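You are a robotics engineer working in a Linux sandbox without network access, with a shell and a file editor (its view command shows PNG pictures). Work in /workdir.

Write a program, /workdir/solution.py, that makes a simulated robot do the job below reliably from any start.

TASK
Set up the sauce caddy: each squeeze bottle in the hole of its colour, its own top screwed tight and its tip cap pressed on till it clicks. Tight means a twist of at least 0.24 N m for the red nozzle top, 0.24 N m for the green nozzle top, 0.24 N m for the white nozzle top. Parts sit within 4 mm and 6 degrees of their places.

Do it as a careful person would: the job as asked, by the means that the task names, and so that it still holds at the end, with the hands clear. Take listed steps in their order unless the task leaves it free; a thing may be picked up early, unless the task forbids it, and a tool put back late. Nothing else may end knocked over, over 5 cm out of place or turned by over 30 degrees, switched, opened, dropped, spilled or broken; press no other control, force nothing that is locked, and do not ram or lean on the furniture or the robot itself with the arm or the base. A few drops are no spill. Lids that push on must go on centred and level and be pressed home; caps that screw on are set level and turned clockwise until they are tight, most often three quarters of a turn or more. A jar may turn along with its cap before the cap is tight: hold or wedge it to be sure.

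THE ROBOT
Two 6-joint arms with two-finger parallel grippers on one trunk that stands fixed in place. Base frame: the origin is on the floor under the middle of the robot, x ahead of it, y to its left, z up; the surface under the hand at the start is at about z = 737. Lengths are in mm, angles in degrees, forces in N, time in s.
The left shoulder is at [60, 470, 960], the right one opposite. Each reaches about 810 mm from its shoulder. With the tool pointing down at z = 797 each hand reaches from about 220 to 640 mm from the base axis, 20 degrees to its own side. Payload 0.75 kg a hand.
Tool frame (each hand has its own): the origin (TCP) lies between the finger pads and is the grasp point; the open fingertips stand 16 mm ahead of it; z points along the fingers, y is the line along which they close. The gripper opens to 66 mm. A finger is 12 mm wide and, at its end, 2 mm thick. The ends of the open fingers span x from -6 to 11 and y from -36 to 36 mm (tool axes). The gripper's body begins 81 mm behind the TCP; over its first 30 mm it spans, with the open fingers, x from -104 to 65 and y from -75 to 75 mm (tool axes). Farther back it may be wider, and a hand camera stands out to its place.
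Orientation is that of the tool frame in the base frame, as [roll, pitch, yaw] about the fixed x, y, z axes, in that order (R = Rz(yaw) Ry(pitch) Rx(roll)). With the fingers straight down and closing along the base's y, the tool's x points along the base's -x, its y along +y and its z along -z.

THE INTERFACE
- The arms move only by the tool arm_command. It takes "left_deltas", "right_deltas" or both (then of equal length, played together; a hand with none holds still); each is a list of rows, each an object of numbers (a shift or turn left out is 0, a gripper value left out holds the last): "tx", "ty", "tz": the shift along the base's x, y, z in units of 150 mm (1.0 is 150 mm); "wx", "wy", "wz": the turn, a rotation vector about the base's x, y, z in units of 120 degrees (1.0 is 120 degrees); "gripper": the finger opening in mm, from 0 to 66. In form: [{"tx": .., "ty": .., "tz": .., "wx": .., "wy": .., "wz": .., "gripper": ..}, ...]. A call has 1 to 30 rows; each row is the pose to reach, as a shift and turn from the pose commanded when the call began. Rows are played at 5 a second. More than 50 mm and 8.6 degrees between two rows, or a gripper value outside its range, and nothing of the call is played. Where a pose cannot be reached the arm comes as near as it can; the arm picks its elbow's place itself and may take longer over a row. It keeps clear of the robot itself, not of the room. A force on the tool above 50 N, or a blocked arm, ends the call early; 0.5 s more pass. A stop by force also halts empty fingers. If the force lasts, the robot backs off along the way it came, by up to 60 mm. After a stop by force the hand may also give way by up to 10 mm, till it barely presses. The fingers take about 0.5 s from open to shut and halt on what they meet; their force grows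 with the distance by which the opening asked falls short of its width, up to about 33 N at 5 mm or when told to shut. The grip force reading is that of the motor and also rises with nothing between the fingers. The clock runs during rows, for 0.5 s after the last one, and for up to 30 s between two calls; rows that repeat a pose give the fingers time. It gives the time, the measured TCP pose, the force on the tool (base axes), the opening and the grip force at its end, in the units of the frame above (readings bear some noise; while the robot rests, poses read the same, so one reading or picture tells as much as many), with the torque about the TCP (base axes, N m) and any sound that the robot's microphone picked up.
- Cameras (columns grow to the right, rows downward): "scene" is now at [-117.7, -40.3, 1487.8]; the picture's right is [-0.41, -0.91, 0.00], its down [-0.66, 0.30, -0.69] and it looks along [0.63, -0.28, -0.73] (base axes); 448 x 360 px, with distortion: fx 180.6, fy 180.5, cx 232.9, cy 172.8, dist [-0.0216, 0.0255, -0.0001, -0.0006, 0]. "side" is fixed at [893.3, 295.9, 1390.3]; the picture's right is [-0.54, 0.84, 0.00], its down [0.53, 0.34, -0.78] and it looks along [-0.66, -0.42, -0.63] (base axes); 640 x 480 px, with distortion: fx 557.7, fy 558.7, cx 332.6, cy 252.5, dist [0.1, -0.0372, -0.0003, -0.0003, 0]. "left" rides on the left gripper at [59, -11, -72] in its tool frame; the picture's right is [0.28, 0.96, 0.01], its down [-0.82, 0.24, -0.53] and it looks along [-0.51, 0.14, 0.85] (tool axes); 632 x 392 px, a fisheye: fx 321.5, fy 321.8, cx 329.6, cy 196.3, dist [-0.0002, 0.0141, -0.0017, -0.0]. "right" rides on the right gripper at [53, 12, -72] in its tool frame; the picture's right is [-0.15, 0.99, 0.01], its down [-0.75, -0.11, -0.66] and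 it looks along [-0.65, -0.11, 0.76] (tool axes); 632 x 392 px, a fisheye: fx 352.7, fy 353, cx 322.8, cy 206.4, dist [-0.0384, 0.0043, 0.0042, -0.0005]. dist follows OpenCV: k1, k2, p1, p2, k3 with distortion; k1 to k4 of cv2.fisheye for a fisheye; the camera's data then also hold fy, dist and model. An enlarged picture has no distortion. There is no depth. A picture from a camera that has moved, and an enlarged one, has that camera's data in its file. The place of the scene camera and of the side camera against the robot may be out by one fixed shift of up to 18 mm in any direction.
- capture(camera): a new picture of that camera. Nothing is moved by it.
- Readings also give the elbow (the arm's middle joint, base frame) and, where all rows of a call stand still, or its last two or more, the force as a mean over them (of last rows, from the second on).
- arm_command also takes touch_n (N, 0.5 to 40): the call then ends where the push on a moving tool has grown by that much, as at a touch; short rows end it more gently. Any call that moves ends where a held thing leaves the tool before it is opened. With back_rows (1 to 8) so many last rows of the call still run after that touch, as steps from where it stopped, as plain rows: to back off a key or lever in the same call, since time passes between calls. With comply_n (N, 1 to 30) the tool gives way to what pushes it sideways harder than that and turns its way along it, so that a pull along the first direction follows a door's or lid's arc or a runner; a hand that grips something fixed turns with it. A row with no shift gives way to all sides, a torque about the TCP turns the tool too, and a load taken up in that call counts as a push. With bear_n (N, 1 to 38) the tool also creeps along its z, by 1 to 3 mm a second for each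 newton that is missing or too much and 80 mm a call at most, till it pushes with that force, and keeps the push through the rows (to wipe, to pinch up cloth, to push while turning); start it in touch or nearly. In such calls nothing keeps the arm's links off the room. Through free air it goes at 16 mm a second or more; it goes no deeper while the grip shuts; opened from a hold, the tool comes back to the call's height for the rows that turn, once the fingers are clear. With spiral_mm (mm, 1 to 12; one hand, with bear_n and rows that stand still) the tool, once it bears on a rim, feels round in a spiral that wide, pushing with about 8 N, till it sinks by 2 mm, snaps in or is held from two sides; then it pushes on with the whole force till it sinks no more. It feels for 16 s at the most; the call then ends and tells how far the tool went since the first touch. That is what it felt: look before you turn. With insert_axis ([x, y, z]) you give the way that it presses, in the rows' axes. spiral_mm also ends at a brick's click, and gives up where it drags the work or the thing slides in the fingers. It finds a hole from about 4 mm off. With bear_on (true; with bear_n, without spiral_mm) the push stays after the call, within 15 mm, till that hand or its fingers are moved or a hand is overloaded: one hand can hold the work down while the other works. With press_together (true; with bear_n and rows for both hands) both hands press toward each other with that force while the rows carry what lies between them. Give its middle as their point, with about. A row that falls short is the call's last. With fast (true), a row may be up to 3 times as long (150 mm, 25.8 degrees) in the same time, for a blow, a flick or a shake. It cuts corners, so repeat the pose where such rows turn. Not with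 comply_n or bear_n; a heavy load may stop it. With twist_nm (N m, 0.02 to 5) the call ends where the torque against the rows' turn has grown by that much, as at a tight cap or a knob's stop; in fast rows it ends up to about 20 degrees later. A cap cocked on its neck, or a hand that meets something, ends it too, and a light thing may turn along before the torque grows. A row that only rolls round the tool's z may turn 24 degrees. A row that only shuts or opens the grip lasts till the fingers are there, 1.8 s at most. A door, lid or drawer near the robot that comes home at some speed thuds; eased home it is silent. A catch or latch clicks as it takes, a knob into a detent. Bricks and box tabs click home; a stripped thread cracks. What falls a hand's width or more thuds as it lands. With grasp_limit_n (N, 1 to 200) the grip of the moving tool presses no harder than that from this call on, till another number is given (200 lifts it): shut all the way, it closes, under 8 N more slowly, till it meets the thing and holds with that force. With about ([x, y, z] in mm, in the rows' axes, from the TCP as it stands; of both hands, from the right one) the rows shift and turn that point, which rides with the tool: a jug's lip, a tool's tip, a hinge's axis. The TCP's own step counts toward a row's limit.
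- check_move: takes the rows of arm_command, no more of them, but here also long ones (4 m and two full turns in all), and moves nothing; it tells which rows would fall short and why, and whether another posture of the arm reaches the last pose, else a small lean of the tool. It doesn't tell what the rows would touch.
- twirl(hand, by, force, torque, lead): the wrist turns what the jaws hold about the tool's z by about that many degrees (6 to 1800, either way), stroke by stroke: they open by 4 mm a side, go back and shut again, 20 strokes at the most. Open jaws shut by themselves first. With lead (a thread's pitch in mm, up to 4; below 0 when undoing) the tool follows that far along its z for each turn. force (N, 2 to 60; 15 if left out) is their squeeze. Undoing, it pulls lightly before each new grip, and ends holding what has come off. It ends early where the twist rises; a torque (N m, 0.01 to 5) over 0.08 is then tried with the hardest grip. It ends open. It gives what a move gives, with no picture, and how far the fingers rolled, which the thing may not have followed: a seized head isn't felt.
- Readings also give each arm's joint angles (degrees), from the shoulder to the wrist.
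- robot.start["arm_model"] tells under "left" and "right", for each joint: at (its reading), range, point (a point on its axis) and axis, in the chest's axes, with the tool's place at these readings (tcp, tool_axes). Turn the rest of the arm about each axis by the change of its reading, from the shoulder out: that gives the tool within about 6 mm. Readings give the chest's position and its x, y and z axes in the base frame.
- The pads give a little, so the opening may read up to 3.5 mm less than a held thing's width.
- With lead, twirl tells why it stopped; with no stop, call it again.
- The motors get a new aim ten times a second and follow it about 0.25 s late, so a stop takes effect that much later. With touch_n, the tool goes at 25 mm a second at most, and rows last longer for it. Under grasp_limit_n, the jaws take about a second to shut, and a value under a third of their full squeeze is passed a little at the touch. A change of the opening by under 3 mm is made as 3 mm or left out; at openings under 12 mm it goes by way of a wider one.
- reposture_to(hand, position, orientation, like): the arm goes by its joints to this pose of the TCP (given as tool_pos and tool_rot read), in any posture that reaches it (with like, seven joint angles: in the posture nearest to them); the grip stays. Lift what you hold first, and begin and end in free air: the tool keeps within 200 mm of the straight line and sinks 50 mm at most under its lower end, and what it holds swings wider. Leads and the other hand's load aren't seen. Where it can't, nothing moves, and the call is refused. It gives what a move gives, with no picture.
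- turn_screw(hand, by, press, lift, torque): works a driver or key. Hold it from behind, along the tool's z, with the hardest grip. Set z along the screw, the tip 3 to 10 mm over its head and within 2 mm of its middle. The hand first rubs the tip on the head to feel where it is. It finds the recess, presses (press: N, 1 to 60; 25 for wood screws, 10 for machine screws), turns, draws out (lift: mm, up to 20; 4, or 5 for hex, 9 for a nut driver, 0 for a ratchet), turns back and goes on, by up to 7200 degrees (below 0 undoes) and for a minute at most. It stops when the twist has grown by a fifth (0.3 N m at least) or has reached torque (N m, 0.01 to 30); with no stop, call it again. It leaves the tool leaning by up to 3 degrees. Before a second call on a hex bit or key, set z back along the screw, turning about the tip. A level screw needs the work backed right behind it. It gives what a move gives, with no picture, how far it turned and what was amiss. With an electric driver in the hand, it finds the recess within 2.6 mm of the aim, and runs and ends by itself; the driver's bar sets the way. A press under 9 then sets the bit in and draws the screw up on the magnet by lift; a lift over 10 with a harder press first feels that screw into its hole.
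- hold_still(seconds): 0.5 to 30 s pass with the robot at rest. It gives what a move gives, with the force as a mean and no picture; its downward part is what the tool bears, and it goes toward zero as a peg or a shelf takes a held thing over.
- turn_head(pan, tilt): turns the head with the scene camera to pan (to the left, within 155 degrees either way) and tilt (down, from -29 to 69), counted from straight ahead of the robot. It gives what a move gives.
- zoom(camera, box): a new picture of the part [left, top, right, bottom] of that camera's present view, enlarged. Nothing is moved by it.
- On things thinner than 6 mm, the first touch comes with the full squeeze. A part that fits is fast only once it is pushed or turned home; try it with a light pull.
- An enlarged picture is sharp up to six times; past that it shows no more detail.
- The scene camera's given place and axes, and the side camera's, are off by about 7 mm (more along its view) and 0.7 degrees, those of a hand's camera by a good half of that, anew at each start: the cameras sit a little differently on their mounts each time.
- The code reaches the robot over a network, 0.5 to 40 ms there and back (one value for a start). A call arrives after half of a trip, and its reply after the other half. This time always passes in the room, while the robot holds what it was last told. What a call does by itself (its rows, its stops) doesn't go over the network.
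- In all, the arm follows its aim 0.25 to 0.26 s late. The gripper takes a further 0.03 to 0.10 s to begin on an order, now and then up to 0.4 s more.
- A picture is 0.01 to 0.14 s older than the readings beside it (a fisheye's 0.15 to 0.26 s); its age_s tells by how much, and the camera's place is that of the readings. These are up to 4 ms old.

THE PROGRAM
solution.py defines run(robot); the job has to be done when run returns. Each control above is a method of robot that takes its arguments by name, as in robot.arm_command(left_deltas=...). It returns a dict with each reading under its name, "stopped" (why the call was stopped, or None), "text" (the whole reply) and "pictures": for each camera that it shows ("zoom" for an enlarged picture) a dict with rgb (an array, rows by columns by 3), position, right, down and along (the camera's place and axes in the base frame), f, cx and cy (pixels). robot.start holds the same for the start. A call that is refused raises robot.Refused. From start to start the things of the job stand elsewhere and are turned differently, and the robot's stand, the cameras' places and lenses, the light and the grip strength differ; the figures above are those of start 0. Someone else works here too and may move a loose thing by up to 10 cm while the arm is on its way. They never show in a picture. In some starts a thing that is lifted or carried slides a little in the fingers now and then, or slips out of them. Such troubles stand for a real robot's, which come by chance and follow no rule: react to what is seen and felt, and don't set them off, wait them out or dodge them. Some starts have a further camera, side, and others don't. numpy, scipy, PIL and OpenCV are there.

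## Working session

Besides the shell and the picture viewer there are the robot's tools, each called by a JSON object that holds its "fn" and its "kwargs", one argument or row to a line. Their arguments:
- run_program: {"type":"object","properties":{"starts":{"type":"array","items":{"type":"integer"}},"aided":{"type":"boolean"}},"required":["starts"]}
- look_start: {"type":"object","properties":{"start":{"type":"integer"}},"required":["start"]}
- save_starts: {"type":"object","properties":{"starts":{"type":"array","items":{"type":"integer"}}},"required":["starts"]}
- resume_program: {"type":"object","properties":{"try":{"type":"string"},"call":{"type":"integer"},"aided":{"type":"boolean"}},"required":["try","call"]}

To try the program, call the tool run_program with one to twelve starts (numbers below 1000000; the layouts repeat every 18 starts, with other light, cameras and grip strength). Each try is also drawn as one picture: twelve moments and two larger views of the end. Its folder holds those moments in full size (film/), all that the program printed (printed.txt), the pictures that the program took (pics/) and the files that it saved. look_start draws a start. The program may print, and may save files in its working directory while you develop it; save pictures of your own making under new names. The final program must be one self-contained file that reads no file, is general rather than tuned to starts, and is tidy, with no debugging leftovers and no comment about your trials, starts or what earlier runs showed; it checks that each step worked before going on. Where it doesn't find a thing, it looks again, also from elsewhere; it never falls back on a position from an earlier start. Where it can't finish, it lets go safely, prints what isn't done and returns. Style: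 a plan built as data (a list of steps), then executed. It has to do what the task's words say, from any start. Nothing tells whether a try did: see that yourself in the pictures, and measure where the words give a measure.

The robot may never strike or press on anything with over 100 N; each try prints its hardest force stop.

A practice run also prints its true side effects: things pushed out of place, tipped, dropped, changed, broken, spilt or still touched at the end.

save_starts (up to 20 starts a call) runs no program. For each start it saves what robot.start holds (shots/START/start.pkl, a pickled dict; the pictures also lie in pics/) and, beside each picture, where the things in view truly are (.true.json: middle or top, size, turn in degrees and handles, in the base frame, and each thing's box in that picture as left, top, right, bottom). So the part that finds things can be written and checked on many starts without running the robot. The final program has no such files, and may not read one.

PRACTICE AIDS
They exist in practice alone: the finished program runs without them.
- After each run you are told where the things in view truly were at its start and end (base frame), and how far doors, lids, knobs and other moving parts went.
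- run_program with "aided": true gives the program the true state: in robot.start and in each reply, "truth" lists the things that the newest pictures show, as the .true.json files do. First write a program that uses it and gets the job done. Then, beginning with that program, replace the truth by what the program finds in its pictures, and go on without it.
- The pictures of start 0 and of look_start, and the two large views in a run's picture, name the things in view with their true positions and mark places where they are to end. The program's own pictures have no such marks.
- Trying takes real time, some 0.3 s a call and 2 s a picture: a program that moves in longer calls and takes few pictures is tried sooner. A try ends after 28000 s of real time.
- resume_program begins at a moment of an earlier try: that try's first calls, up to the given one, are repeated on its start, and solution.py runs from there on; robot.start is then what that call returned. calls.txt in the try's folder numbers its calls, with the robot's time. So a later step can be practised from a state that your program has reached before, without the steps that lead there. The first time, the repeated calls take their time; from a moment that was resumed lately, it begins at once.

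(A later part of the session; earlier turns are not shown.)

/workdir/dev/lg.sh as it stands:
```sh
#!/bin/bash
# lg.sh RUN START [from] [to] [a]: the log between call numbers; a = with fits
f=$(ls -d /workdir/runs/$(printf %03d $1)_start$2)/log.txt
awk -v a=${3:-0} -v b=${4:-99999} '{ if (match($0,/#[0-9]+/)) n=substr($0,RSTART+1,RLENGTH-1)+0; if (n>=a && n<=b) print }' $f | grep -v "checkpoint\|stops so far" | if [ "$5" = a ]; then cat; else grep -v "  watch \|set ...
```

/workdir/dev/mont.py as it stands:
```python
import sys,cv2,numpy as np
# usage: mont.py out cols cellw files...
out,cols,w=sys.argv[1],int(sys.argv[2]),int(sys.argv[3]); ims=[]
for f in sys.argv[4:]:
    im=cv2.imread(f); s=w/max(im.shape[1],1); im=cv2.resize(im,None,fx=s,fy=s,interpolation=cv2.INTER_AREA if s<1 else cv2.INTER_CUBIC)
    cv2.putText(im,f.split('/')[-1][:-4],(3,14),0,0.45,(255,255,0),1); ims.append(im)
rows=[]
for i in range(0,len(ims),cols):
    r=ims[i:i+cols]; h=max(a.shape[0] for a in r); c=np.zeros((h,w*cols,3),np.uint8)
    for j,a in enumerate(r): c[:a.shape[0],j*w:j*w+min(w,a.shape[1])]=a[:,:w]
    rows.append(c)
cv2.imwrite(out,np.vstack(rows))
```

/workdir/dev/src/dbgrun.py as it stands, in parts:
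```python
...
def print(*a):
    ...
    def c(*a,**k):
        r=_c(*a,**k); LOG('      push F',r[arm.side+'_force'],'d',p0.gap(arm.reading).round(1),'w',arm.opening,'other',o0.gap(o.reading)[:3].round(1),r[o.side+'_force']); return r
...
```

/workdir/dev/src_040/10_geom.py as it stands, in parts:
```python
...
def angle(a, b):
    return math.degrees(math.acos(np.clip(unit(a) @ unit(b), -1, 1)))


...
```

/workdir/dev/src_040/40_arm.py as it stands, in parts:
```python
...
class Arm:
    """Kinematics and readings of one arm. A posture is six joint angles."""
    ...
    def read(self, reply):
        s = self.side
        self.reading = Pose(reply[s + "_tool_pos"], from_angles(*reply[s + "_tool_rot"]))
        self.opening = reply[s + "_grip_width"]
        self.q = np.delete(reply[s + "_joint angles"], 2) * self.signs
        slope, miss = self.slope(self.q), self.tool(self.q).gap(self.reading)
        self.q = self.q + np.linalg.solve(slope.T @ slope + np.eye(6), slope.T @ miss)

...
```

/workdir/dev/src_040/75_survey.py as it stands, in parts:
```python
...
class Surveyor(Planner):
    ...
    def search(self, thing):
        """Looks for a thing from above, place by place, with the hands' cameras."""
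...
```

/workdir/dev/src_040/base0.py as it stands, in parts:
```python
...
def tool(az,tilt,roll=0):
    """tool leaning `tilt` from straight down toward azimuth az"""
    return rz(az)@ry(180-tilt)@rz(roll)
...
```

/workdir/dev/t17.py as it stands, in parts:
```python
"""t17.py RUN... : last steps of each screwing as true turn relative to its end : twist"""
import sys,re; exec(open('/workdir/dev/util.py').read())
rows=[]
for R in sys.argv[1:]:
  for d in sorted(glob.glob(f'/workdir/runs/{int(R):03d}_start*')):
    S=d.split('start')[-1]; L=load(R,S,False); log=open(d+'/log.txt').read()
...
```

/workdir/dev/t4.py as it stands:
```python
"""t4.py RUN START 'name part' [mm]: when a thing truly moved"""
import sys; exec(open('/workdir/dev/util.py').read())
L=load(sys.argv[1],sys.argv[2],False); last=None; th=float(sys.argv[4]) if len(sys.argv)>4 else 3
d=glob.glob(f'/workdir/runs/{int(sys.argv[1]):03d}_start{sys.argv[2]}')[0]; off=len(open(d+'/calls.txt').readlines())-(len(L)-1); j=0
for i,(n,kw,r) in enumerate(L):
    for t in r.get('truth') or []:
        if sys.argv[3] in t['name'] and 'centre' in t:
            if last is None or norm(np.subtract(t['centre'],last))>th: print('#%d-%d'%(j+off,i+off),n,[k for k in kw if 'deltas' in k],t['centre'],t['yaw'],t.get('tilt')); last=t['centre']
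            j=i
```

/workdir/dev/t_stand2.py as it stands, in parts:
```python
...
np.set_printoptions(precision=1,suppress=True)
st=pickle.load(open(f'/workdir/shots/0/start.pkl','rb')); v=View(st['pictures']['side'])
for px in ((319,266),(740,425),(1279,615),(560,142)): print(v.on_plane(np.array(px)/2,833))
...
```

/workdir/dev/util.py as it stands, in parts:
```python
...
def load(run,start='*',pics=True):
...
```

```bash
cd /workdir && cp -r dev/src dev/src_041; dev/lg.sh 41 73 880 1047 | cut -c1-140 | tail -48
```

```text
== #906 t1231 stand the white bottle at a work place
 #906 t1231 take white bottle left c9 q[-42. 16. 124. 70. 33. -112.] tilt 40
 #924 t1264 take -> width 51.8
 #926 t1265 check_hold -> white bottle slid 1.0 mid [22.5 0.2 25.1] ax [-0.64 0. -0.77] w51.8
 #930 t1271 check_hold -> white bottle slid 0.3 mid [22.5 0.1 25. ] ax [-0.64 -0. -0.77] w51.8
 #934 t1279 let_go white bottle at [-92. -120. 1.2] lean 0.2 q[-68. 48. 65. 30. 36. -49.]
== #938 t1282 hold the white bottle
 #938 t1282 take white bottle left c0 q[-53. 59. 81. 46. -55. -28.] tilt 86
 #953 t1308 take -> width 52.0
 #954 t1308 check_hold -> white bottle slid 0.8 mid [10.9 -0.4 5.2] ax [-1. 0.01 -0.07] w52.0
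== #954 t1308 set the white top on
 #954 t1308 take white top right c43 q[32. 50. 80. -59. 26. 84.] tilt 41
 #967 t1329 take -> width 44.2
 #969 t1331 check_hold -> white top slid 2.8 mid [-12.5 -0. 3.6] ax [-0.85 0.01 -0.53] w44.2
 #975 t1340 check_hold -> white top slid 6.2 mid [-12.3 0.1 3.8] ax [-0.89 0.01 -0.46] w43.9
 #977 t1343 check_hold -> white top slid 0.5 mid [-12.5 0.2 3.9] ax [-0.89 0. -0.46] w43.9
 #986 t1355 trace short by [1. 0.7 -0.9 0.2 -0.1 -0.3] F [-0.1, 1.2, 8.4] 
 #987 t1355 check_hold -> white top slid 3.0 mid [-11.6 0.2 3.2] ax [-0.9 0. -0.44] w43.9
 #987 t1355 sits_on -> False white top [0.8 2.7 124.6] lean 1.4 (<129.0)
 #989 t1357 check_hold -> white top slid 1.1 mid [-11.1 0.3 2.8] ax [-0.9 0. -0.43] w43.9
 #995 t1366 trace short by [-1.5 -0.3 -5.2 -0.4 0.3 0.1] F [0.5, -2.5, 9.7] 
 #996 t1366 check_hold -> white top slid 0.1 mid [-11.1 0.3 2.9] ax [-0.9 0. -0.43] w43.9
 #996 t1366 sits_on -> False white top [-0.3 -0. 131.5] lean 0.0 (<129.0)
 #998 t1368 check_hold -> white top slid 1.3 mid [-10.3 0.4 2.4] ax [-0.9 0. -0.44] w43.9
 #1002 t1375 trace short by [-0.3 -1.1 -6.3 -0.6 0.7 -0.2] F [1.5, 0.4, 10.6] 
 #1003 t1375 check_hold -> white top slid 1.0 mid [-10.5 0.4 2.4] ax [-0.9 0. -0.43] w43.9
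 #1003 t1375 sits_on -> False white top [0.2 -1.1 131.1] lean 0.3 (<129.0)
 #1005 t1376 check_hold -> white top slid 0.5 mid [-10.8 0.3 2.6] ax [-0.9 0. -0.43] w43.9
 #1013 t1388 trace short by [-2. 0.1 -6.7 -1. 0.5 0.2] F [3.1, -0.1, 12.2] 
 #1014 t1388 check_hold -> white top slid 2.7 mid [-12.2 0.2 3.6] ax [-0.9 0. -0.44] w43.9
 #1014 t1388 sits_on -> False white top [-1.3 -1.7 132.3] lean 1.9 (<129.0)
 #1016 t1389 check_hold -> white top slid 1.8 mid [-11.4 0.2 3.1] ax [-0.9 0. -0.43] w43.9
 #1024 t1401 trace short by [-2.2 -0.1 -7. -0.9 0.8 0.2] F [1.8, -0.9, 12.3] 
 #1025 t1401 check_hold -> white top slid 3.2 mid [-12.3 0.1 3.8] ax [-0.89 0.01 -0.45] w43.9
 #1025 t1401 sits_on -> False white top [-2.4 -2.6 132.3] lean 2.7 (<129.0)
 #1027 t1403 check_hold -> white top slid 1.4 mid [-12.9 0.1 4.2] ax [-0.9 0. -0.44] w43.9
 #1036 t1416 trace short by [1.2 0.8 -0.9 -0.2 0.1 -0.2] F [0.9, -0.5, 7.8] 
 #1037 t1416 check_hold -> white top slid 2.3 mid [-11.8 0.3 3.9] ax [-0.9 0.01 -0.43] w43.9
 #1037 t1416 sits_on -> False white top [1.1 2.7 124.5] lean 0.6 (<129.0)
 #1039 t1418 check_hold -> white top slid 0.8 mid [-11.5 0.3 3.5] ax [-0.9 0.01 -0.43] w43.9
 #1042 t1423 trace short by [-2.2 -0.9 -5.5 -0.7 0.7 0.1] F [2.0, 0.2, 4.9] 
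 #1043 t1423 check_hold -> white top slid 3.6 mid [-12.6 0.2 4.2] ax [-0.89 0. -0.46] w43.9
 #1043 t1423 sits_on -> False white top [-2. -3.8 131.8] lean 2.2 (<129.0)
== #1043 t1423 trouble: the white top doesn't go onto the white bottle
 #1044 t1423 check_hold -> white top slid 1.1 mid [-12.9 0.1 4.4] ax [-0.9 0. -0.44] w43.9
== #1045 t1425 trouble: there is no place to put the white top down
 #1046 t1425 check_hold -> white top slid 3.4 mid [-11.2 0.3 3.2] ax [-0.9 0. -0.43] w43.9
== #1047 t1439 trouble: there is no place to put the white top down
```

```bash
cd /workdir && dev/lg.sh 41 73 954 1004 a | grep -A1 " v[0-9]" | grep -v "^--" | cut -c1-110 | paste - - | cut -c1-170; python3 dev/mont.py /tmp/m.png 4 330 $(grep " v[0-9]* #\(96[0-9]\|97[0-9]\|98[0-9]\|99[0-9]\) " runs/041_start73/log.txt | awk '{print "runs/041_start73/"$1".jpg"}' | head -8)
```

```text
 v174 #954 left white bottle ok 0.83 n88 s0.3 moved [-0.5 0.2 -0.3 -0.2 0.1 1.4] d77 0.4s	 err [-0.5 -1.8 -0.3] tilt 0/0.3
 v175 #959 right white top ok 0.67 n178 s1.3 moved [-1.9 0.6 0.2 -0.1 -0.8 0.1] d141 0.4s	 err [-2. -3.5 0.4] tilt 19/18.1
 v176 #969 right white top ok 0.74 n83 s0.9 moved [1.9 -0.2 0.5 -0.1 -0.8 0.1] d106 0.3s	 err [-1.3 -4. 0.5] tilt 19/17.8
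 v177 #975 right white top ok 0.79 n104 s2.2 moved [-0.1 0.1 -0.3 -3.9 2.4 -0.1] d106 0.4s	 err [-1.6 -3.1 0.3] tilt 5/4.3
 v178 #977 right white top ok 0.76 n102 s0.2 moved [0.1 0.2 0.1 0.1 0.2 -1.3] d106 0.4s	 err [-2. -2.8 0.3] tilt 1/0.5
 v179 #978 right white bottle ok 0.78 n154 s1.6 moved [0.7 0.1 1.3 0.9 -0.2 -0.1] d122 0.5s	 err [-0.3 -2.1 0.4] tilt 0/0.6
 v180 #987 right white top ok 0.75 n101 s1.3 moved [-0.7 -1.2 -0.7 -1.3 0.6 -0.1] d105 0.4s	 err [-2.3 -4.3 -0.3] tilt 0/1.0
 v181 #989 right white top ok 0.74 n104 s0.6 moved [-0.4 -0.6 -0.3 -0.4 0.2 -1.5] d104 0.4s	 err [-2.2 -4.8 -1. ] tilt 1/0.4
 v182 #990 right white bottle ok 0.78 n93 s1.2 moved [-0.3 -0.9 0.3 -0.9 0.3 0.1] d117 0.4s	 err [-0.6 -1.5 0.3] tilt 0/0.3
 v183 #996 right white top ok 0.74 n103 s0.1 moved [0. 0.1 0. 0. 0. -0.1] d105 0.4s	 err [-3. -3.8 -0.3] tilt 1/0.2
 v184 #998 right white top ok 0.75 n102 s1.0 moved [-0.6 -0.9 -0.7 0.2 -0.2 -0. ] d103 0.4s	 err [-3.2 -5.5 -0.8] tilt 1/0.1
 v185 #999 right white bottle ok 0.78 n93 s0.7 moved [-0.4 -0.5 -0.1 -0.5 0.5 -0. ] d117 0.4s	 err [-0.2 -1.7 0.7] tilt 0/0.1
 v186 #1003 right white top ok 0.75 n103 s0.4 moved [0.1 0.1 0.2 -0.6 0.5 -0.1] d104 0.4s	 err [-3. -4.4 -0.6] tilt 1/0.3
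```

View /tmp/m.png

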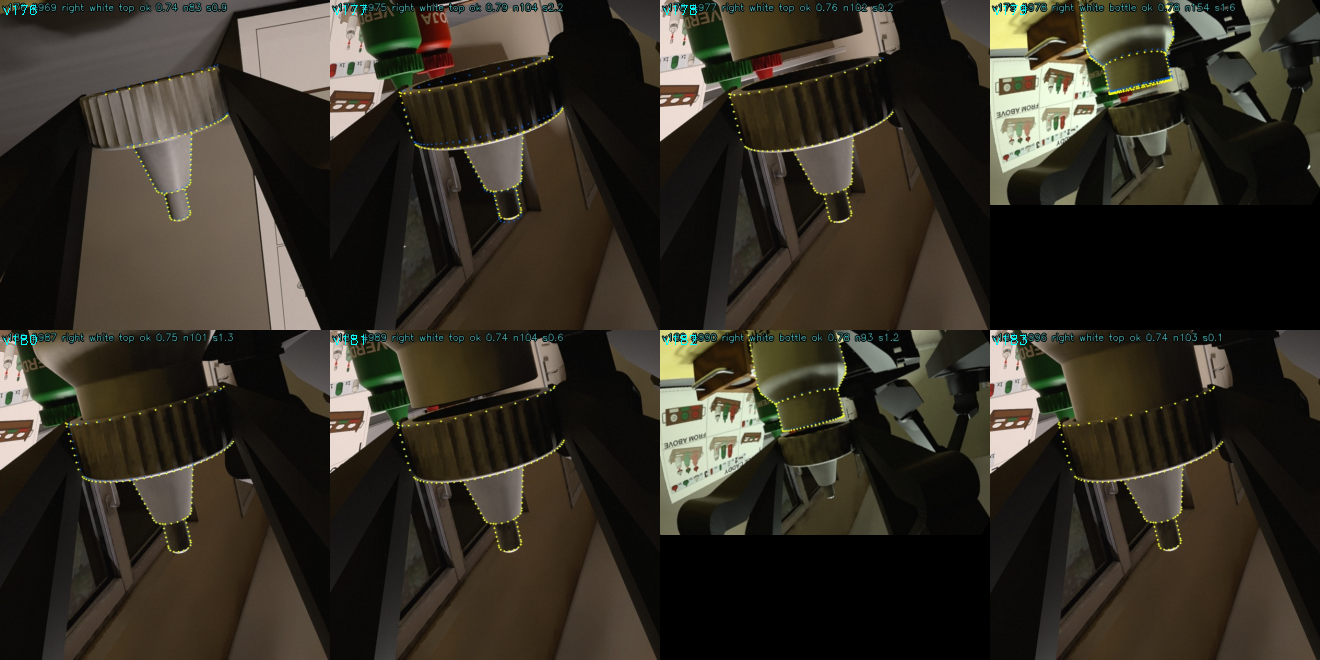

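```bash
cd /workdir && dev/lg.sh 41 77 70 110 a | grep -v "watch\|travel" | cut -c1-150 | tail -26; python3 dev/t4.py 41 77 'green tip cap' 2 | head; python3 dev/mont.py /tmp/m.png 4 330 $(grep " v[0-9]* #\(7[0-9]\|8[0-9]\|9[0-9]\|10[0-1]\) .*green cap" runs/041_start77/log.txt | awk '{print "runs/041_start77/"$1".jpg"}' | head -8)
```

```text
 v019 #72 scene caddy ok 0.81 n291 s0.7 moved [-2.9 -0.3 3. -0.2 0.1 -0.1] d936 0.2s
 v020 #72 scene red bottle ok 0.78 n212 s0.3 moved [-0.2 -0.3 0.4 0.1 -0.2 -0.1] d958 0.3s
 v021 #72 scene green bottle ok 0.74 n214 s0.1 moved [-0.3 -0.2 0.4 0. 0. -0.1] d820 0.3s
 v022 #72 scene white bottle ok 0.66 n212 s0.4 moved [0.2 -0.2 -0.2 -0.1 -0.2 0.7] d833 0.3s
 v023 #72 scene red top ok 0.77 n202 s0.2 moved [-0.6 -0. 0.7 -0. -0.2 0.1] d896 0.2s
 v024 #72 scene green top ok 0.79 n196 s0.4 moved [-2.1 0.7 2.4 -0.3 -0.3 1.1] d974 0.2s
 v025 #72 scene white top ok 0.72 n202 s0.2 moved [-0.4 -0.2 0.6 0.1 -0.2 -0.1] d877 0.3s
 v026 #72 scene red cap ok 0.76 n104 s0.6 moved [-0.4 -0.1 0.6 3.2 1.4 -1.4] d873 0.2s
 v027 #72 scene green cap ok 0.58 n104 s0.8 moved [-1.2 0.3 1.3 2.9 -0.9 -0.8] d1105 0.2s
 v028 #72 scene white cap ok 0.63 n104 s0.9 moved [0.4 -0.5 -0.1 -3. 0.9 1.2] d1089 0.2s
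== #72 t115 prepare the green top and cap
 v029 #79 right green top ok 0.77 n204 s0.8 moved [0.4 0.3 -1.4 -0.1 0.2 -6.6] d167 0.4s
 #79 t127 inspect -> green top [506. -264. 774.] ax [0. 0. 1.]
 v030 #86 right green cap ok 0.74 n118 s1.3 moved [1.7 0.7 -2.1 -0.5 0.3 0. ] d163 0.3s
 #86 t135 inspect -> green cap [683. -245. 758.] ax [0.29 0.96 -0.01]
 #86 t135 shift green cap
 #86 t135 take green cap right c58 q[26. 65. 42. -25. 53. 55.] tilt 30
 v031 #93 right green cap ok 0.69 n104 s1.6 moved [0.4 1.5 -1.1 0.8 -0.1 1.1] d130 0.3s
 err [-3.7 -4.4 1.5] tilt 90/89.7
 settle right (1.0, 1.2, 1.5) [1.6 -1.4 -2.7] -> [0.5 0.2 0. -0. 0.2 0.2] in 5 miss 0.5
== #101 t156 trouble: the green cap is not rightly between the fingers
== #109 t167 trouble: the green cap is not where it should be
#0-0 start [] [687.0, -239.0, 756.0] -105.0 90
#100-101 arm_command ['right_deltas'] [753.0, -227.0, 746.0] 21.0 89
```

View /tmp/m.png

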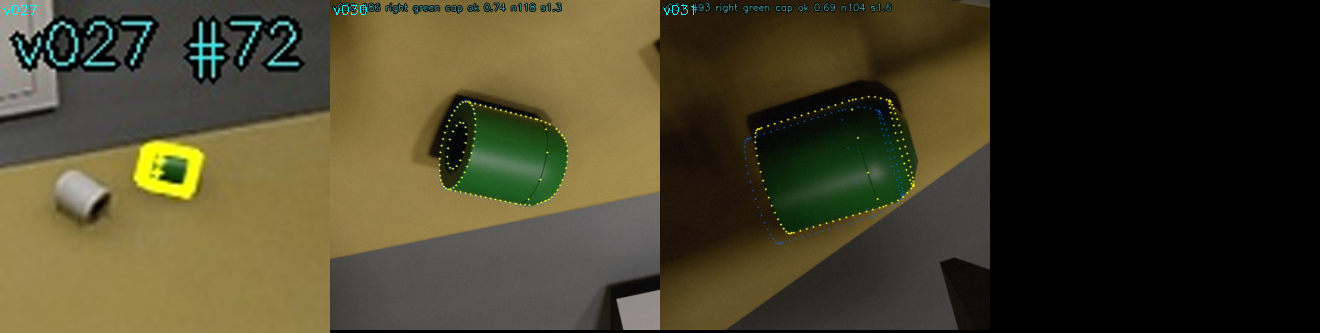

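```bash
cd /workdir && cat > dev/t18.py <<'E'
"""t18.py RUN.. : cap grips with uneven fingers"""
import sys,re; exec(open('/workdir/dev/util.py').read())
st=pickle.load(open('/workdir/shots/0/start.pkl','rb')); A={s:Arm(s,st) for s in('left','right')}; n=0
for R in sys.argv[1:]:
  for d in sorted(glob.glob(f'/workdir/runs/{int(R):03d}_start*')):
    lines=open(d+'/log.txt').read().split('\n')
    for i,l in enumerate(lines):
        m=re.search(r'#(\d+) t\d+ take (\w+) cap (\w+) c(\d+) q\[(.*)\]',l)
        if m:
            T=A[m[3]].tool(np.array(m[5].split(),float)); n+=1
            nxt=next(x for x in lines[i+1:] if 'check_hold' in x or 'trouble' in x)
            un=math.degrees(math.asin(abs(T.R[2,1])))
            if un>12 or 'trouble' in nxt: print(R,d.split('start')[1],m[1],m[2],'c'+m[4],'tilt %d uneven %d'%(angle(T.axis,-Z),un),re.sub(' +',' ',nxt.split('cap')[-1])[:70])
print(n)
E
python3 dev/t18.py 32 34 35 41
```

```text
32 3 545 red c42 tilt 1 uneven 1  is not where it should be
35 45 333 green c48 tilt 0 uneven 0  is not where it should be
35 50 1012 white c41 tilt 0 uneven 0  is not where it should be
41 77 86 green c58 tilt 29 uneven 0  is not rightly between the fingers
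41 77 676 white c61 tilt 23 uneven 0  has slipped
156
```

```bash
cd /workdir && ls && ls dev dev/src && wc -l dev/src/* && cat dev/build.sh && ls runs | tail -15
```

```text
__pycache__
dev
pics
runs
shots
solution.py
start0
dev:
a1.py
a10.py
a2.py
a3.py
a4.py
a5.py
a6.py
a7.py
a8.py
a9.py
armdata.pkl
build.sh
c1.py
c2.py
c3.py
c4.py
c5.py
cad0.py
ck.py
e1.py
e10.py
e11.py
e12.py
e13.py
e14.py
e15.py
e16.py
e17.py
e18.py
e19.py
e2.py
e3.py
e4.py
e5.py
e6.py
e7.py
e8.py
e9.py
ends.py
f1.py
fing.py
fing2.py
fing3.py
geo.py
h_map.py
lay.py
lay2.py
lg.sh
m.png
m2.png
mock.py
mock_a.txt
mock_b.txt
mockall.sh
mont.py
mounts.py
o_0_scene.png
o_0_side.png
o_10_scene.png
o_10_side.png
off.py
p1.py
p2.py
pan.py
pans.pkl
pnp.py
replay.py
s1.py
s2.py
s3.py
sag.pkl
scene0.png
scene1.png
side0.png
side1.png
src
src_029
src_032
src_034
src_035
src_040
src_041
sub.py
t1.py
t10.py
t11.py
t12.py
t13.py
t14.py
t15.py
t16.py
t17.py
t18.py
t2.py
t3.py
t4.py
t5.py
t6.py
t7.py
t8.py
t9.py
t_stand.py
t_stand2.py
util.py
xlib.py

dev/src:
10_geom.py
20_shapes.py
30_view.py
35_find.py
40_arm.py
50_belief.py
60_rig.py
70_plan.py
75_survey.py
80_hand.py
85_fit.py
90_job.py
base0.py
dbg.py
dbgrun.py
vis0.py
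   113 dev/src/10_geom.py
   187 dev/src/20_shapes.py
   251 dev/src/30_view.py
   154 dev/src/35_find.py
   107 dev/src/40_arm.py
    88 dev/src/50_belief.py
   282 dev/src/60_rig.py
   176 dev/src/70_plan.py
   256 dev/src/75_survey.py
   294 dev/src/80_hand.py
   196 dev/src/85_fit.py
   237 dev/src/90_job.py
   107 dev/src/base0.py
    66 dev/src/dbg.py
    87 dev/src/dbgrun.py
    69 dev/src/vis0.py
  2670 total
#!/bin/bash
# build.sh final | dbg [extra files...]
cd /workdir
case "$1" in
  final) cat dev/src/[1-9][0-9]_*.py > solution.py ;;
  dbg) shift; cat dev/src/[1-9][0-9]_*.py dev/src/dbg.py dev/src/dbgrun.py "$@" > solution.py ;;
esac
python3 -m py_compile solution.py && wc -l solution.py
040_start63
040_start64
040_start65
041_start66
041_start67
041_start68
041_start69
041_start70
041_start71
041_start72
041_start73
041_start74
041_start75
041_start76
041_start77
```

```bash
cd /workdir && cat dev/src/80_hand.py
```

```text
# ---------------------------------------------------------------- taking and putting

# heights and tilts of the fingers on the part, the point of the tool that goes there, and the openings
Grip = namedtuple("Grip", "heights tilts point opening release widths force")
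GRIPS = {BOTTLE: Grip((98, 85, 70), (40, 20, 55, 70, 82, 0), (1.5, 0, 0), 66, 62, (45.5, 56), 200),
         TOP: Grip((8,), (0, 20, 35, 60, 85), (3, 0, 10), 62, 55, (40, 48), 22),
         CAP: Grip((10,), (90, 75, 60, 45), (3.2, 0, 10), 26, 24, (10, 20), 25)}
Way = namedtuple("Way", "cost arm postures")
LIFT = 25.0
EMPTY = 4.0  # fingers that are shut farther than this hold nothing


def hold_at(shape, height, R):
    """The tool in the frame of a part that it holds."""
    return Pose(height * Z, R) @ Pose(np.negative(GRIPS[shape].point))


def spins(pose, hold, step=10):
    """The tool poses that hold a round thing in one way, all about its axis."""
    level = pose @ Pose(R=rz(heading((X if abs(pose.axis[2]) > 0.95 else -Z) @ pose.R)))
    return [level @ Pose(R=rz(spin)) @ hold for spin in range(0, 360, step)]


def lowest_tip(tool, opening):
    tips = Fingers.CORNERS[-1] + Y * opening / 2
    return tool(np.r_[tips, tips * [1, -1, 1]])[:, 2].min()


def ground(height):
    return Solid(Pose(), (-3000, -3000, 0), (3000, 3000, height - 3))


def backed(tool, distance):
    return tool + -distance * tool.axis


def withdrawn(tool, shape):
    return backed(tool, 18 + 1.2 * shape.radius) + 12 * Z


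def cheapest(ways):
    return min(filter(None, ways), key=lambda way: way[0], default=None)


class Handler(Surveyor):
    """Takes things and puts them down."""

    def hull(self, thing):
        """Points on a thing and on what it carries, in its own frame."""
        return np.vstack([(self.pose(thing).inv @ self.pose(part))(part.shape.hull)
                          for part in self.things if part.known and self.carried(part, thing)])

    def holds(self, thing, any_way=False):
        """The ways to hold a thing, as (cost, tool in the thing's frame); `any_way` adds those that can't fit it."""
        grip, hull = GRIPS[thing.shape], self.hull(thing)
        holds = [(i + 3 * j, hold_at(thing.shape, height, pointing(0, tilt, roll)))
                 for (i, height), (j, tilt), roll in product(enumerate(grip.heights), enumerate(grip.tilts), (0, 180))]
        if any_way and thing.shape is CAP:
            holds += [(10, hold_at(CAP, 9, pointing(0, tilt, roll)))
                      for tilt, roll in product((0, 25, 110, 135, 170), (0, 180))]
            holds += [(15, hold_at(CAP, 9, pointing(0, 90, roll))) for roll in (90, -90)]
        return [(cost, hold) for cost, hold in holds
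                if min(Solid(hold, *box).distance(hull).min() for box in Arm.BODY) > 8]

    def reach_for(self, arm, shape, pose, hold, solids):
        """The best way to come up to a part, close on it and lift it: (cost, postures) or None."""
        opening, floor, candidates = GRIPS[shape].opening, underside(shape, pose), []
        for tool in spins(pose, hold):
            short = max(0, floor + 1.2 - lowest_tip(tool, opening))
            if short < max(0, -4 * tool.axis[2]) + 1e-6:
                tool = backed(tool, short / max(-tool.axis[2], 0.1))
                candidates.append((3 * short + 40 * abs(tool.R[2, 1]),
                                   [withdrawn(tool, shape), tool, tool + LIFT * Z]))
        return self.choose(arm, candidates, solids + [ground(floor)], opening)

    def bring_to(self, arm, shape, hold, seat, depth, solids, near=None):
        """The best way to bring a held part over its seat, lower it and draw back: (cost, postures) or None."""
        candidates = [(40 * abs(tool.R[2, 1]), [tool + (depth + LIFT) * Z, tool, withdrawn(tool, shape)])
                      for tool in spins(seat, hold)]
        return self.choose(arm, candidates, solids, GRIPS[shape].release, near=near)

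    def ways(self, arm, thing, seat=None, depth=0.0, any_way=False, more=(), without=()):
        """The ways in which an arm can take a thing and then bring it to a seat."""
        solids = self.obstacles(arm, [thing, *self.idle(), *without]) + list(more)
        for cost, hold in self.holds(thing, any_way):
            there = self.reach_for(arm, thing.shape, self.pose(thing), hold, solids)
            on = there and (self.bring_to(arm, thing.shape, hold, seat, depth, solids, there[1][1]) if seat else there)
            if on:
                yield Way(cost + there[0] + on[0], arm, there[1])

    def take(self, thing, way):
        """Closes a hand on a thing."""
        arm, grip, planned, middle = way.arm, GRIPS[thing.shape], self.pose(thing), self.middle(thing)
        self.make_room(arm)
        self.grip(arm, grip.opening)
        self.travel(arm, way.postures[0])
        self.find_again(arm, thing)
        now, shift = self.pose(thing), self.middle(thing) - middle
        if norm(shift) > 15:
            raise Trouble(f"the {thing.name} has moved")
        goal = arm.tool(way.postures[1]).turned(swing(planned.axis, now.axis), middle) + shift
        goal = goal + max(0, underside(thing.shape, now) + 1.2 - lowest_tip(goal, grip.opening)) * Z
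        self.glide(arm, backed(goal, 3), step=10)
        self.settle(arm, goal, 1.0, 1.2, 1.5)
        self.relax(arm)
        self.grip(arm, 0, grasp_limit_n=grip.force)
        self.expect_width(arm, thing)
        self.hand_over(thing, arm, 1.5, 3)
        thing.losses = 0

    def expect_width(self, arm, thing):
        least, most = GRIPS[thing.shape].widths
        if not least < arm.opening < most:
            raise Trouble(f"the {thing.name} is not rightly between the fingers")

    def check_hold(self, arm, thing):
        """Measures how a thing sits in the fingers; gives how far it has slid."""
        before = self.belief[thing]
        self.unsettle(thing, 1, 2)
        if arm.opening < EMPTY or not (self.sight(arm, thing, least=0.58) or self.find_slid(arm, thing)):
            raise Trouble(f"the {thing.name} has slipped")
        self.expect_width(arm, thing)
        return norm(self.belief[thing].p - before.p) + angle(self.belief[thing].axis, before.axis)

    def find_slid(self, arm, thing):
        """Measures a held thing that may have slid down or swung."""
        shape, covers = self.figure(thing), self.covers(thing, arm)
        view = self.picture(arm, self.middle(thing), shape.reach + 20)

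        def score(drop):
            return locate(view, shape, thing.colour, self.pose(thing) + -drop * Z, 16 * np.eye(6), covers).score

        drop = max(np.arange(0, shape.height / 2, 10), key=lambda drop: score(drop) - 0.05 * (drop > 0))
        self.belief.nudge(thing, np.r_[-drop * Z @ self.pose(arm).R, 0, 0, 0])
        for shift, tilt, least in (3, 6, 0.55), (thing.shape.size / 10, 15, 0.45):
            self.unsettle(thing, shift, tilt)
            if self.check(view, thing, least=least):
                return True
        return False

    def fetch(self, thing, arms, seat, depth=0.0, any_way=False):
        """Takes a thing and brings it over a seat; gives the arm that did it, or None if none of them can."""
        way = cheapest(way for arm in arms for way in self.ways(arm, thing, seat, depth, any_way))
        if way:
            self.take(thing, way)
            self.lift(way.arm, thing)
            self.carry(way.arm, thing, seat, depth)
            return way.arm

    def clearance(self, thing):
        """How high a thing is over the caddy's plate or, beside the caddy, over the board."""
        over_caddy = (np.abs(self.relative(thing, self.caddy).p[:2]) < (135, 52)).all()
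        return underside(thing.shape, self.relative(thing, self.floor)) - CADDY.PLATE * over_caddy

    def raise_up(self, thing):
        self.glide(thing.parent, self.pose(thing.parent) + (LIFT - min(0, self.clearance(thing))) * Z, step=12)

    def lift(self, arm, thing):
        """Raises a held thing clear of what it stood on or in."""
        for _ in range(3):
            self.raise_up(thing)
            self.check_hold(arm, thing)
            if self.clearance(thing) > LIFT / 2:
                return

    def carry(self, arm, thing, seat, depth):
        """Brings a held thing over a seat."""
        for _ in range(3):
            way = self.bring_to(arm, thing.shape, self.belief[thing].inv, seat + 2 * Z, depth, self.obstacles(arm),
                                self.posture(arm))
            if way is None:
                break
            self.travel(arm, way[1][0])
            if self.check_hold(arm, thing) < 10:
                return
        raise Trouble(f"the {thing.name} sits badly in the fingers")

    def carrying(self, thing, place, axis):
        """The tool pose that brings a held thing's origin to a place and its axis into a direction."""
        pose = self.pose(thing)
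        return self.pose(thing.parent).turned(swing(pose.axis, axis), pose.p) + (place - pose.p)

    def let_go(self, thing, parent):
        """Opens the hand and draws it back."""
        arm = thing.parent
        opening = min(66, max(GRIPS[thing.shape].release, arm.opening + 11))
        point = self.belief[thing].inv(GRIPS[thing.shape].point)
        self.hand_over(thing, parent)
        self.relax(arm, opening, grasp_limit_n=200)
        for _ in range(3):
            self.unsettle(thing, 2, 2)
            aside = self.relative(thing, arm)(point)[1] if self.sight(arm, thing) else 0
            if abs(aside) < 3.3:
                break
            tool = self.pose(arm)
            self.glide(arm, tool + -2.5 * Z)  # a dip strips off what clings to one finger
            self.glide(arm, tool @ Pose(math.copysign(3.3, aside) * Y))
        self.glide(arm, withdrawn(self.pose(arm), thing.shape), step=12)

    def leave(self, thing):
        """Lets go of a thing that stands or lies on the board."""
        arm, pose = thing.parent, self.pose(thing)
        self.let_go(thing, self.floor)
        pose = resting(thing.shape, settled(thing.shape, pose.axis), support(self.board, pose(thing.shape.middle)))
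        self.place(thing, self.floor, self.pose(self.floor).inv @ pose, [5, 5, 0.5, 0.3, 0.3, 10])
        return arm

    def set_down(self, thing, seat, wary=True):
        """Lowers a thing that is held over a place on the board, and leaves it there."""
        arm = thing.parent
        self.glide(arm, self.carrying(thing, seat.p + 5 * Z, seat.axis), step=5)
        if wary and self.pose(thing).p[2] > seat.p[2] + 11:
            raise Trouble(f"something lies under the {thing.name}")
        self.settle(arm, self.carrying(thing, seat.p + 4 * Z, seat.axis), 4, 2, 1.5, Z, self.belief[thing].p, tries=2)
        gap = underside(thing.shape, self.pose(thing)) - underside(thing.shape, seat)
        self.glide(arm, self.pose(arm) + -(gap + 1.5) * Z, step=3)
        self.find_again(self.leave(thing), thing, 0.3, 0.2)

    def free_places(self, thing, cost):
        """Places on the board with room round them, the cheapest first."""
        points = level_grid(self.board, BOARD[0] - 35, BOARD[1] - 35, 22).reshape(-1, 3)
        room = np.min([Solid(self.pose(other), *solid, pad=80 * (other in self.missed)).distance(points + 10 * Z)
                       for other in self.things if other.known and not self.carried(other, thing)
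                       for solid in other.shape.solids], 0)
        ranked = [(cost(point) + max(0, 110 - space) / 8 + self.whim * self.chance.random(), point)
                  for point, space in zip(points, room) if space > thing.shape.radius + 22]
        return [point for total, point in sorted(ranked, key=lambda item: item[0]) if total < math.inf]

    def seat_at(self, thing, point, arm):
        """How a part is best left at a point: upright, or a cap on its side as the arm meets it now."""
        if thing.shape is not CAP:
            return Pose(point, self.board.R)
        swivel = heading(point - arm.shoulder) - heading(self.middle(thing) - arm.shoulder)
        return resting(CAP, rz(heading(self.pose(thing).axis) + swivel) @ ry(90), point)

    def lying_about(self):
        return [part for part in self.things[1:] if part.known and part.parent is self.floor]

    def takers(self, thing, without=()):
        return [arm for arm in self.arms if next(self.ways(arm, thing, any_way=True, without=without), None)]

    def get_at(self, thing):
        """The arms that can take a thing. What lies in their way is looked at from near, and moved if need be."""
        arms = self.takers(thing)
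        others = [other for other in self.lying_about() if other is not thing]
        for other in sorted(others, key=lambda other: norm(self.middle(other) - self.middle(thing)))[:3]:
            if not arms and self.takers(thing, [other]):
                self.inspect(other)
                if not self.takers(thing) and self.takers(other):
                    self.shift(other, self.nearest_arm(self.middle(other)))
                arms = self.takers(thing)
        if not arms:
            raise Trouble(f"neither hand can get at the {thing.name}")
        return arms

    def shift(self, thing, toward):
        """Moves a thing to a free place where an arm takes it with ease."""
        if not thing.inspected and thing.shape is not BOTTLE:
            self.inspect(thing)
        arms = self.get_at(thing)

        def cost(point):
            spans = {arm: norm((point - arm.shoulder)[:2]) for arm in self.arms}
            return abs(spans[toward] - 420) / 20 + max(0, 900 - spans[self.other(toward)]) / 15 \
                + min((max(0, spans[arm] - 570) / 5 for arm in arms), default=0)

        for point, arm in product(self.free_places(thing, cost)[:40], arms):
            seat = self.seat_at(thing, point, arm)
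            if self.fetch(thing, [arm], seat, any_way=True):
                return self.set_down(thing, seat)
        raise Trouble(f"there is no place to move the {thing.name} to")

    def put_away(self, thing):
        """Frees the hand that holds a thing."""
        arm = thing.parent
        with suppress(Trouble):
            self.check_hold(arm, thing)
        if arm.opening < EMPTY:
            self.hand_over(thing, self.floor)
            self.belief.nudge(thing, np.r_[-max(0, self.clearance(thing)) * Z, 0, 0, 0])
            return self.miss(thing)
        if underside(thing.shape, self.relative(thing, self.floor)) < 6:
            return self.leave(thing)
        self.raise_up(thing)
        for point in self.free_places(thing, lambda point: abs(norm((point - self.middle(thing))[:2]) - 80) / 8)[:60]:
            seat = self.seat_at(thing, point, arm)
            way = self.bring_to(arm, thing.shape, self.belief[thing].inv, seat + 2 * Z, 0, self.obstacles(arm),
                                self.posture(arm))
            if way:
                self.travel(arm, way[1][0])
                return self.set_down(thing, seat, wary=False)
        raise Trouble(f"there is no place to put the {thing.name} down")
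```

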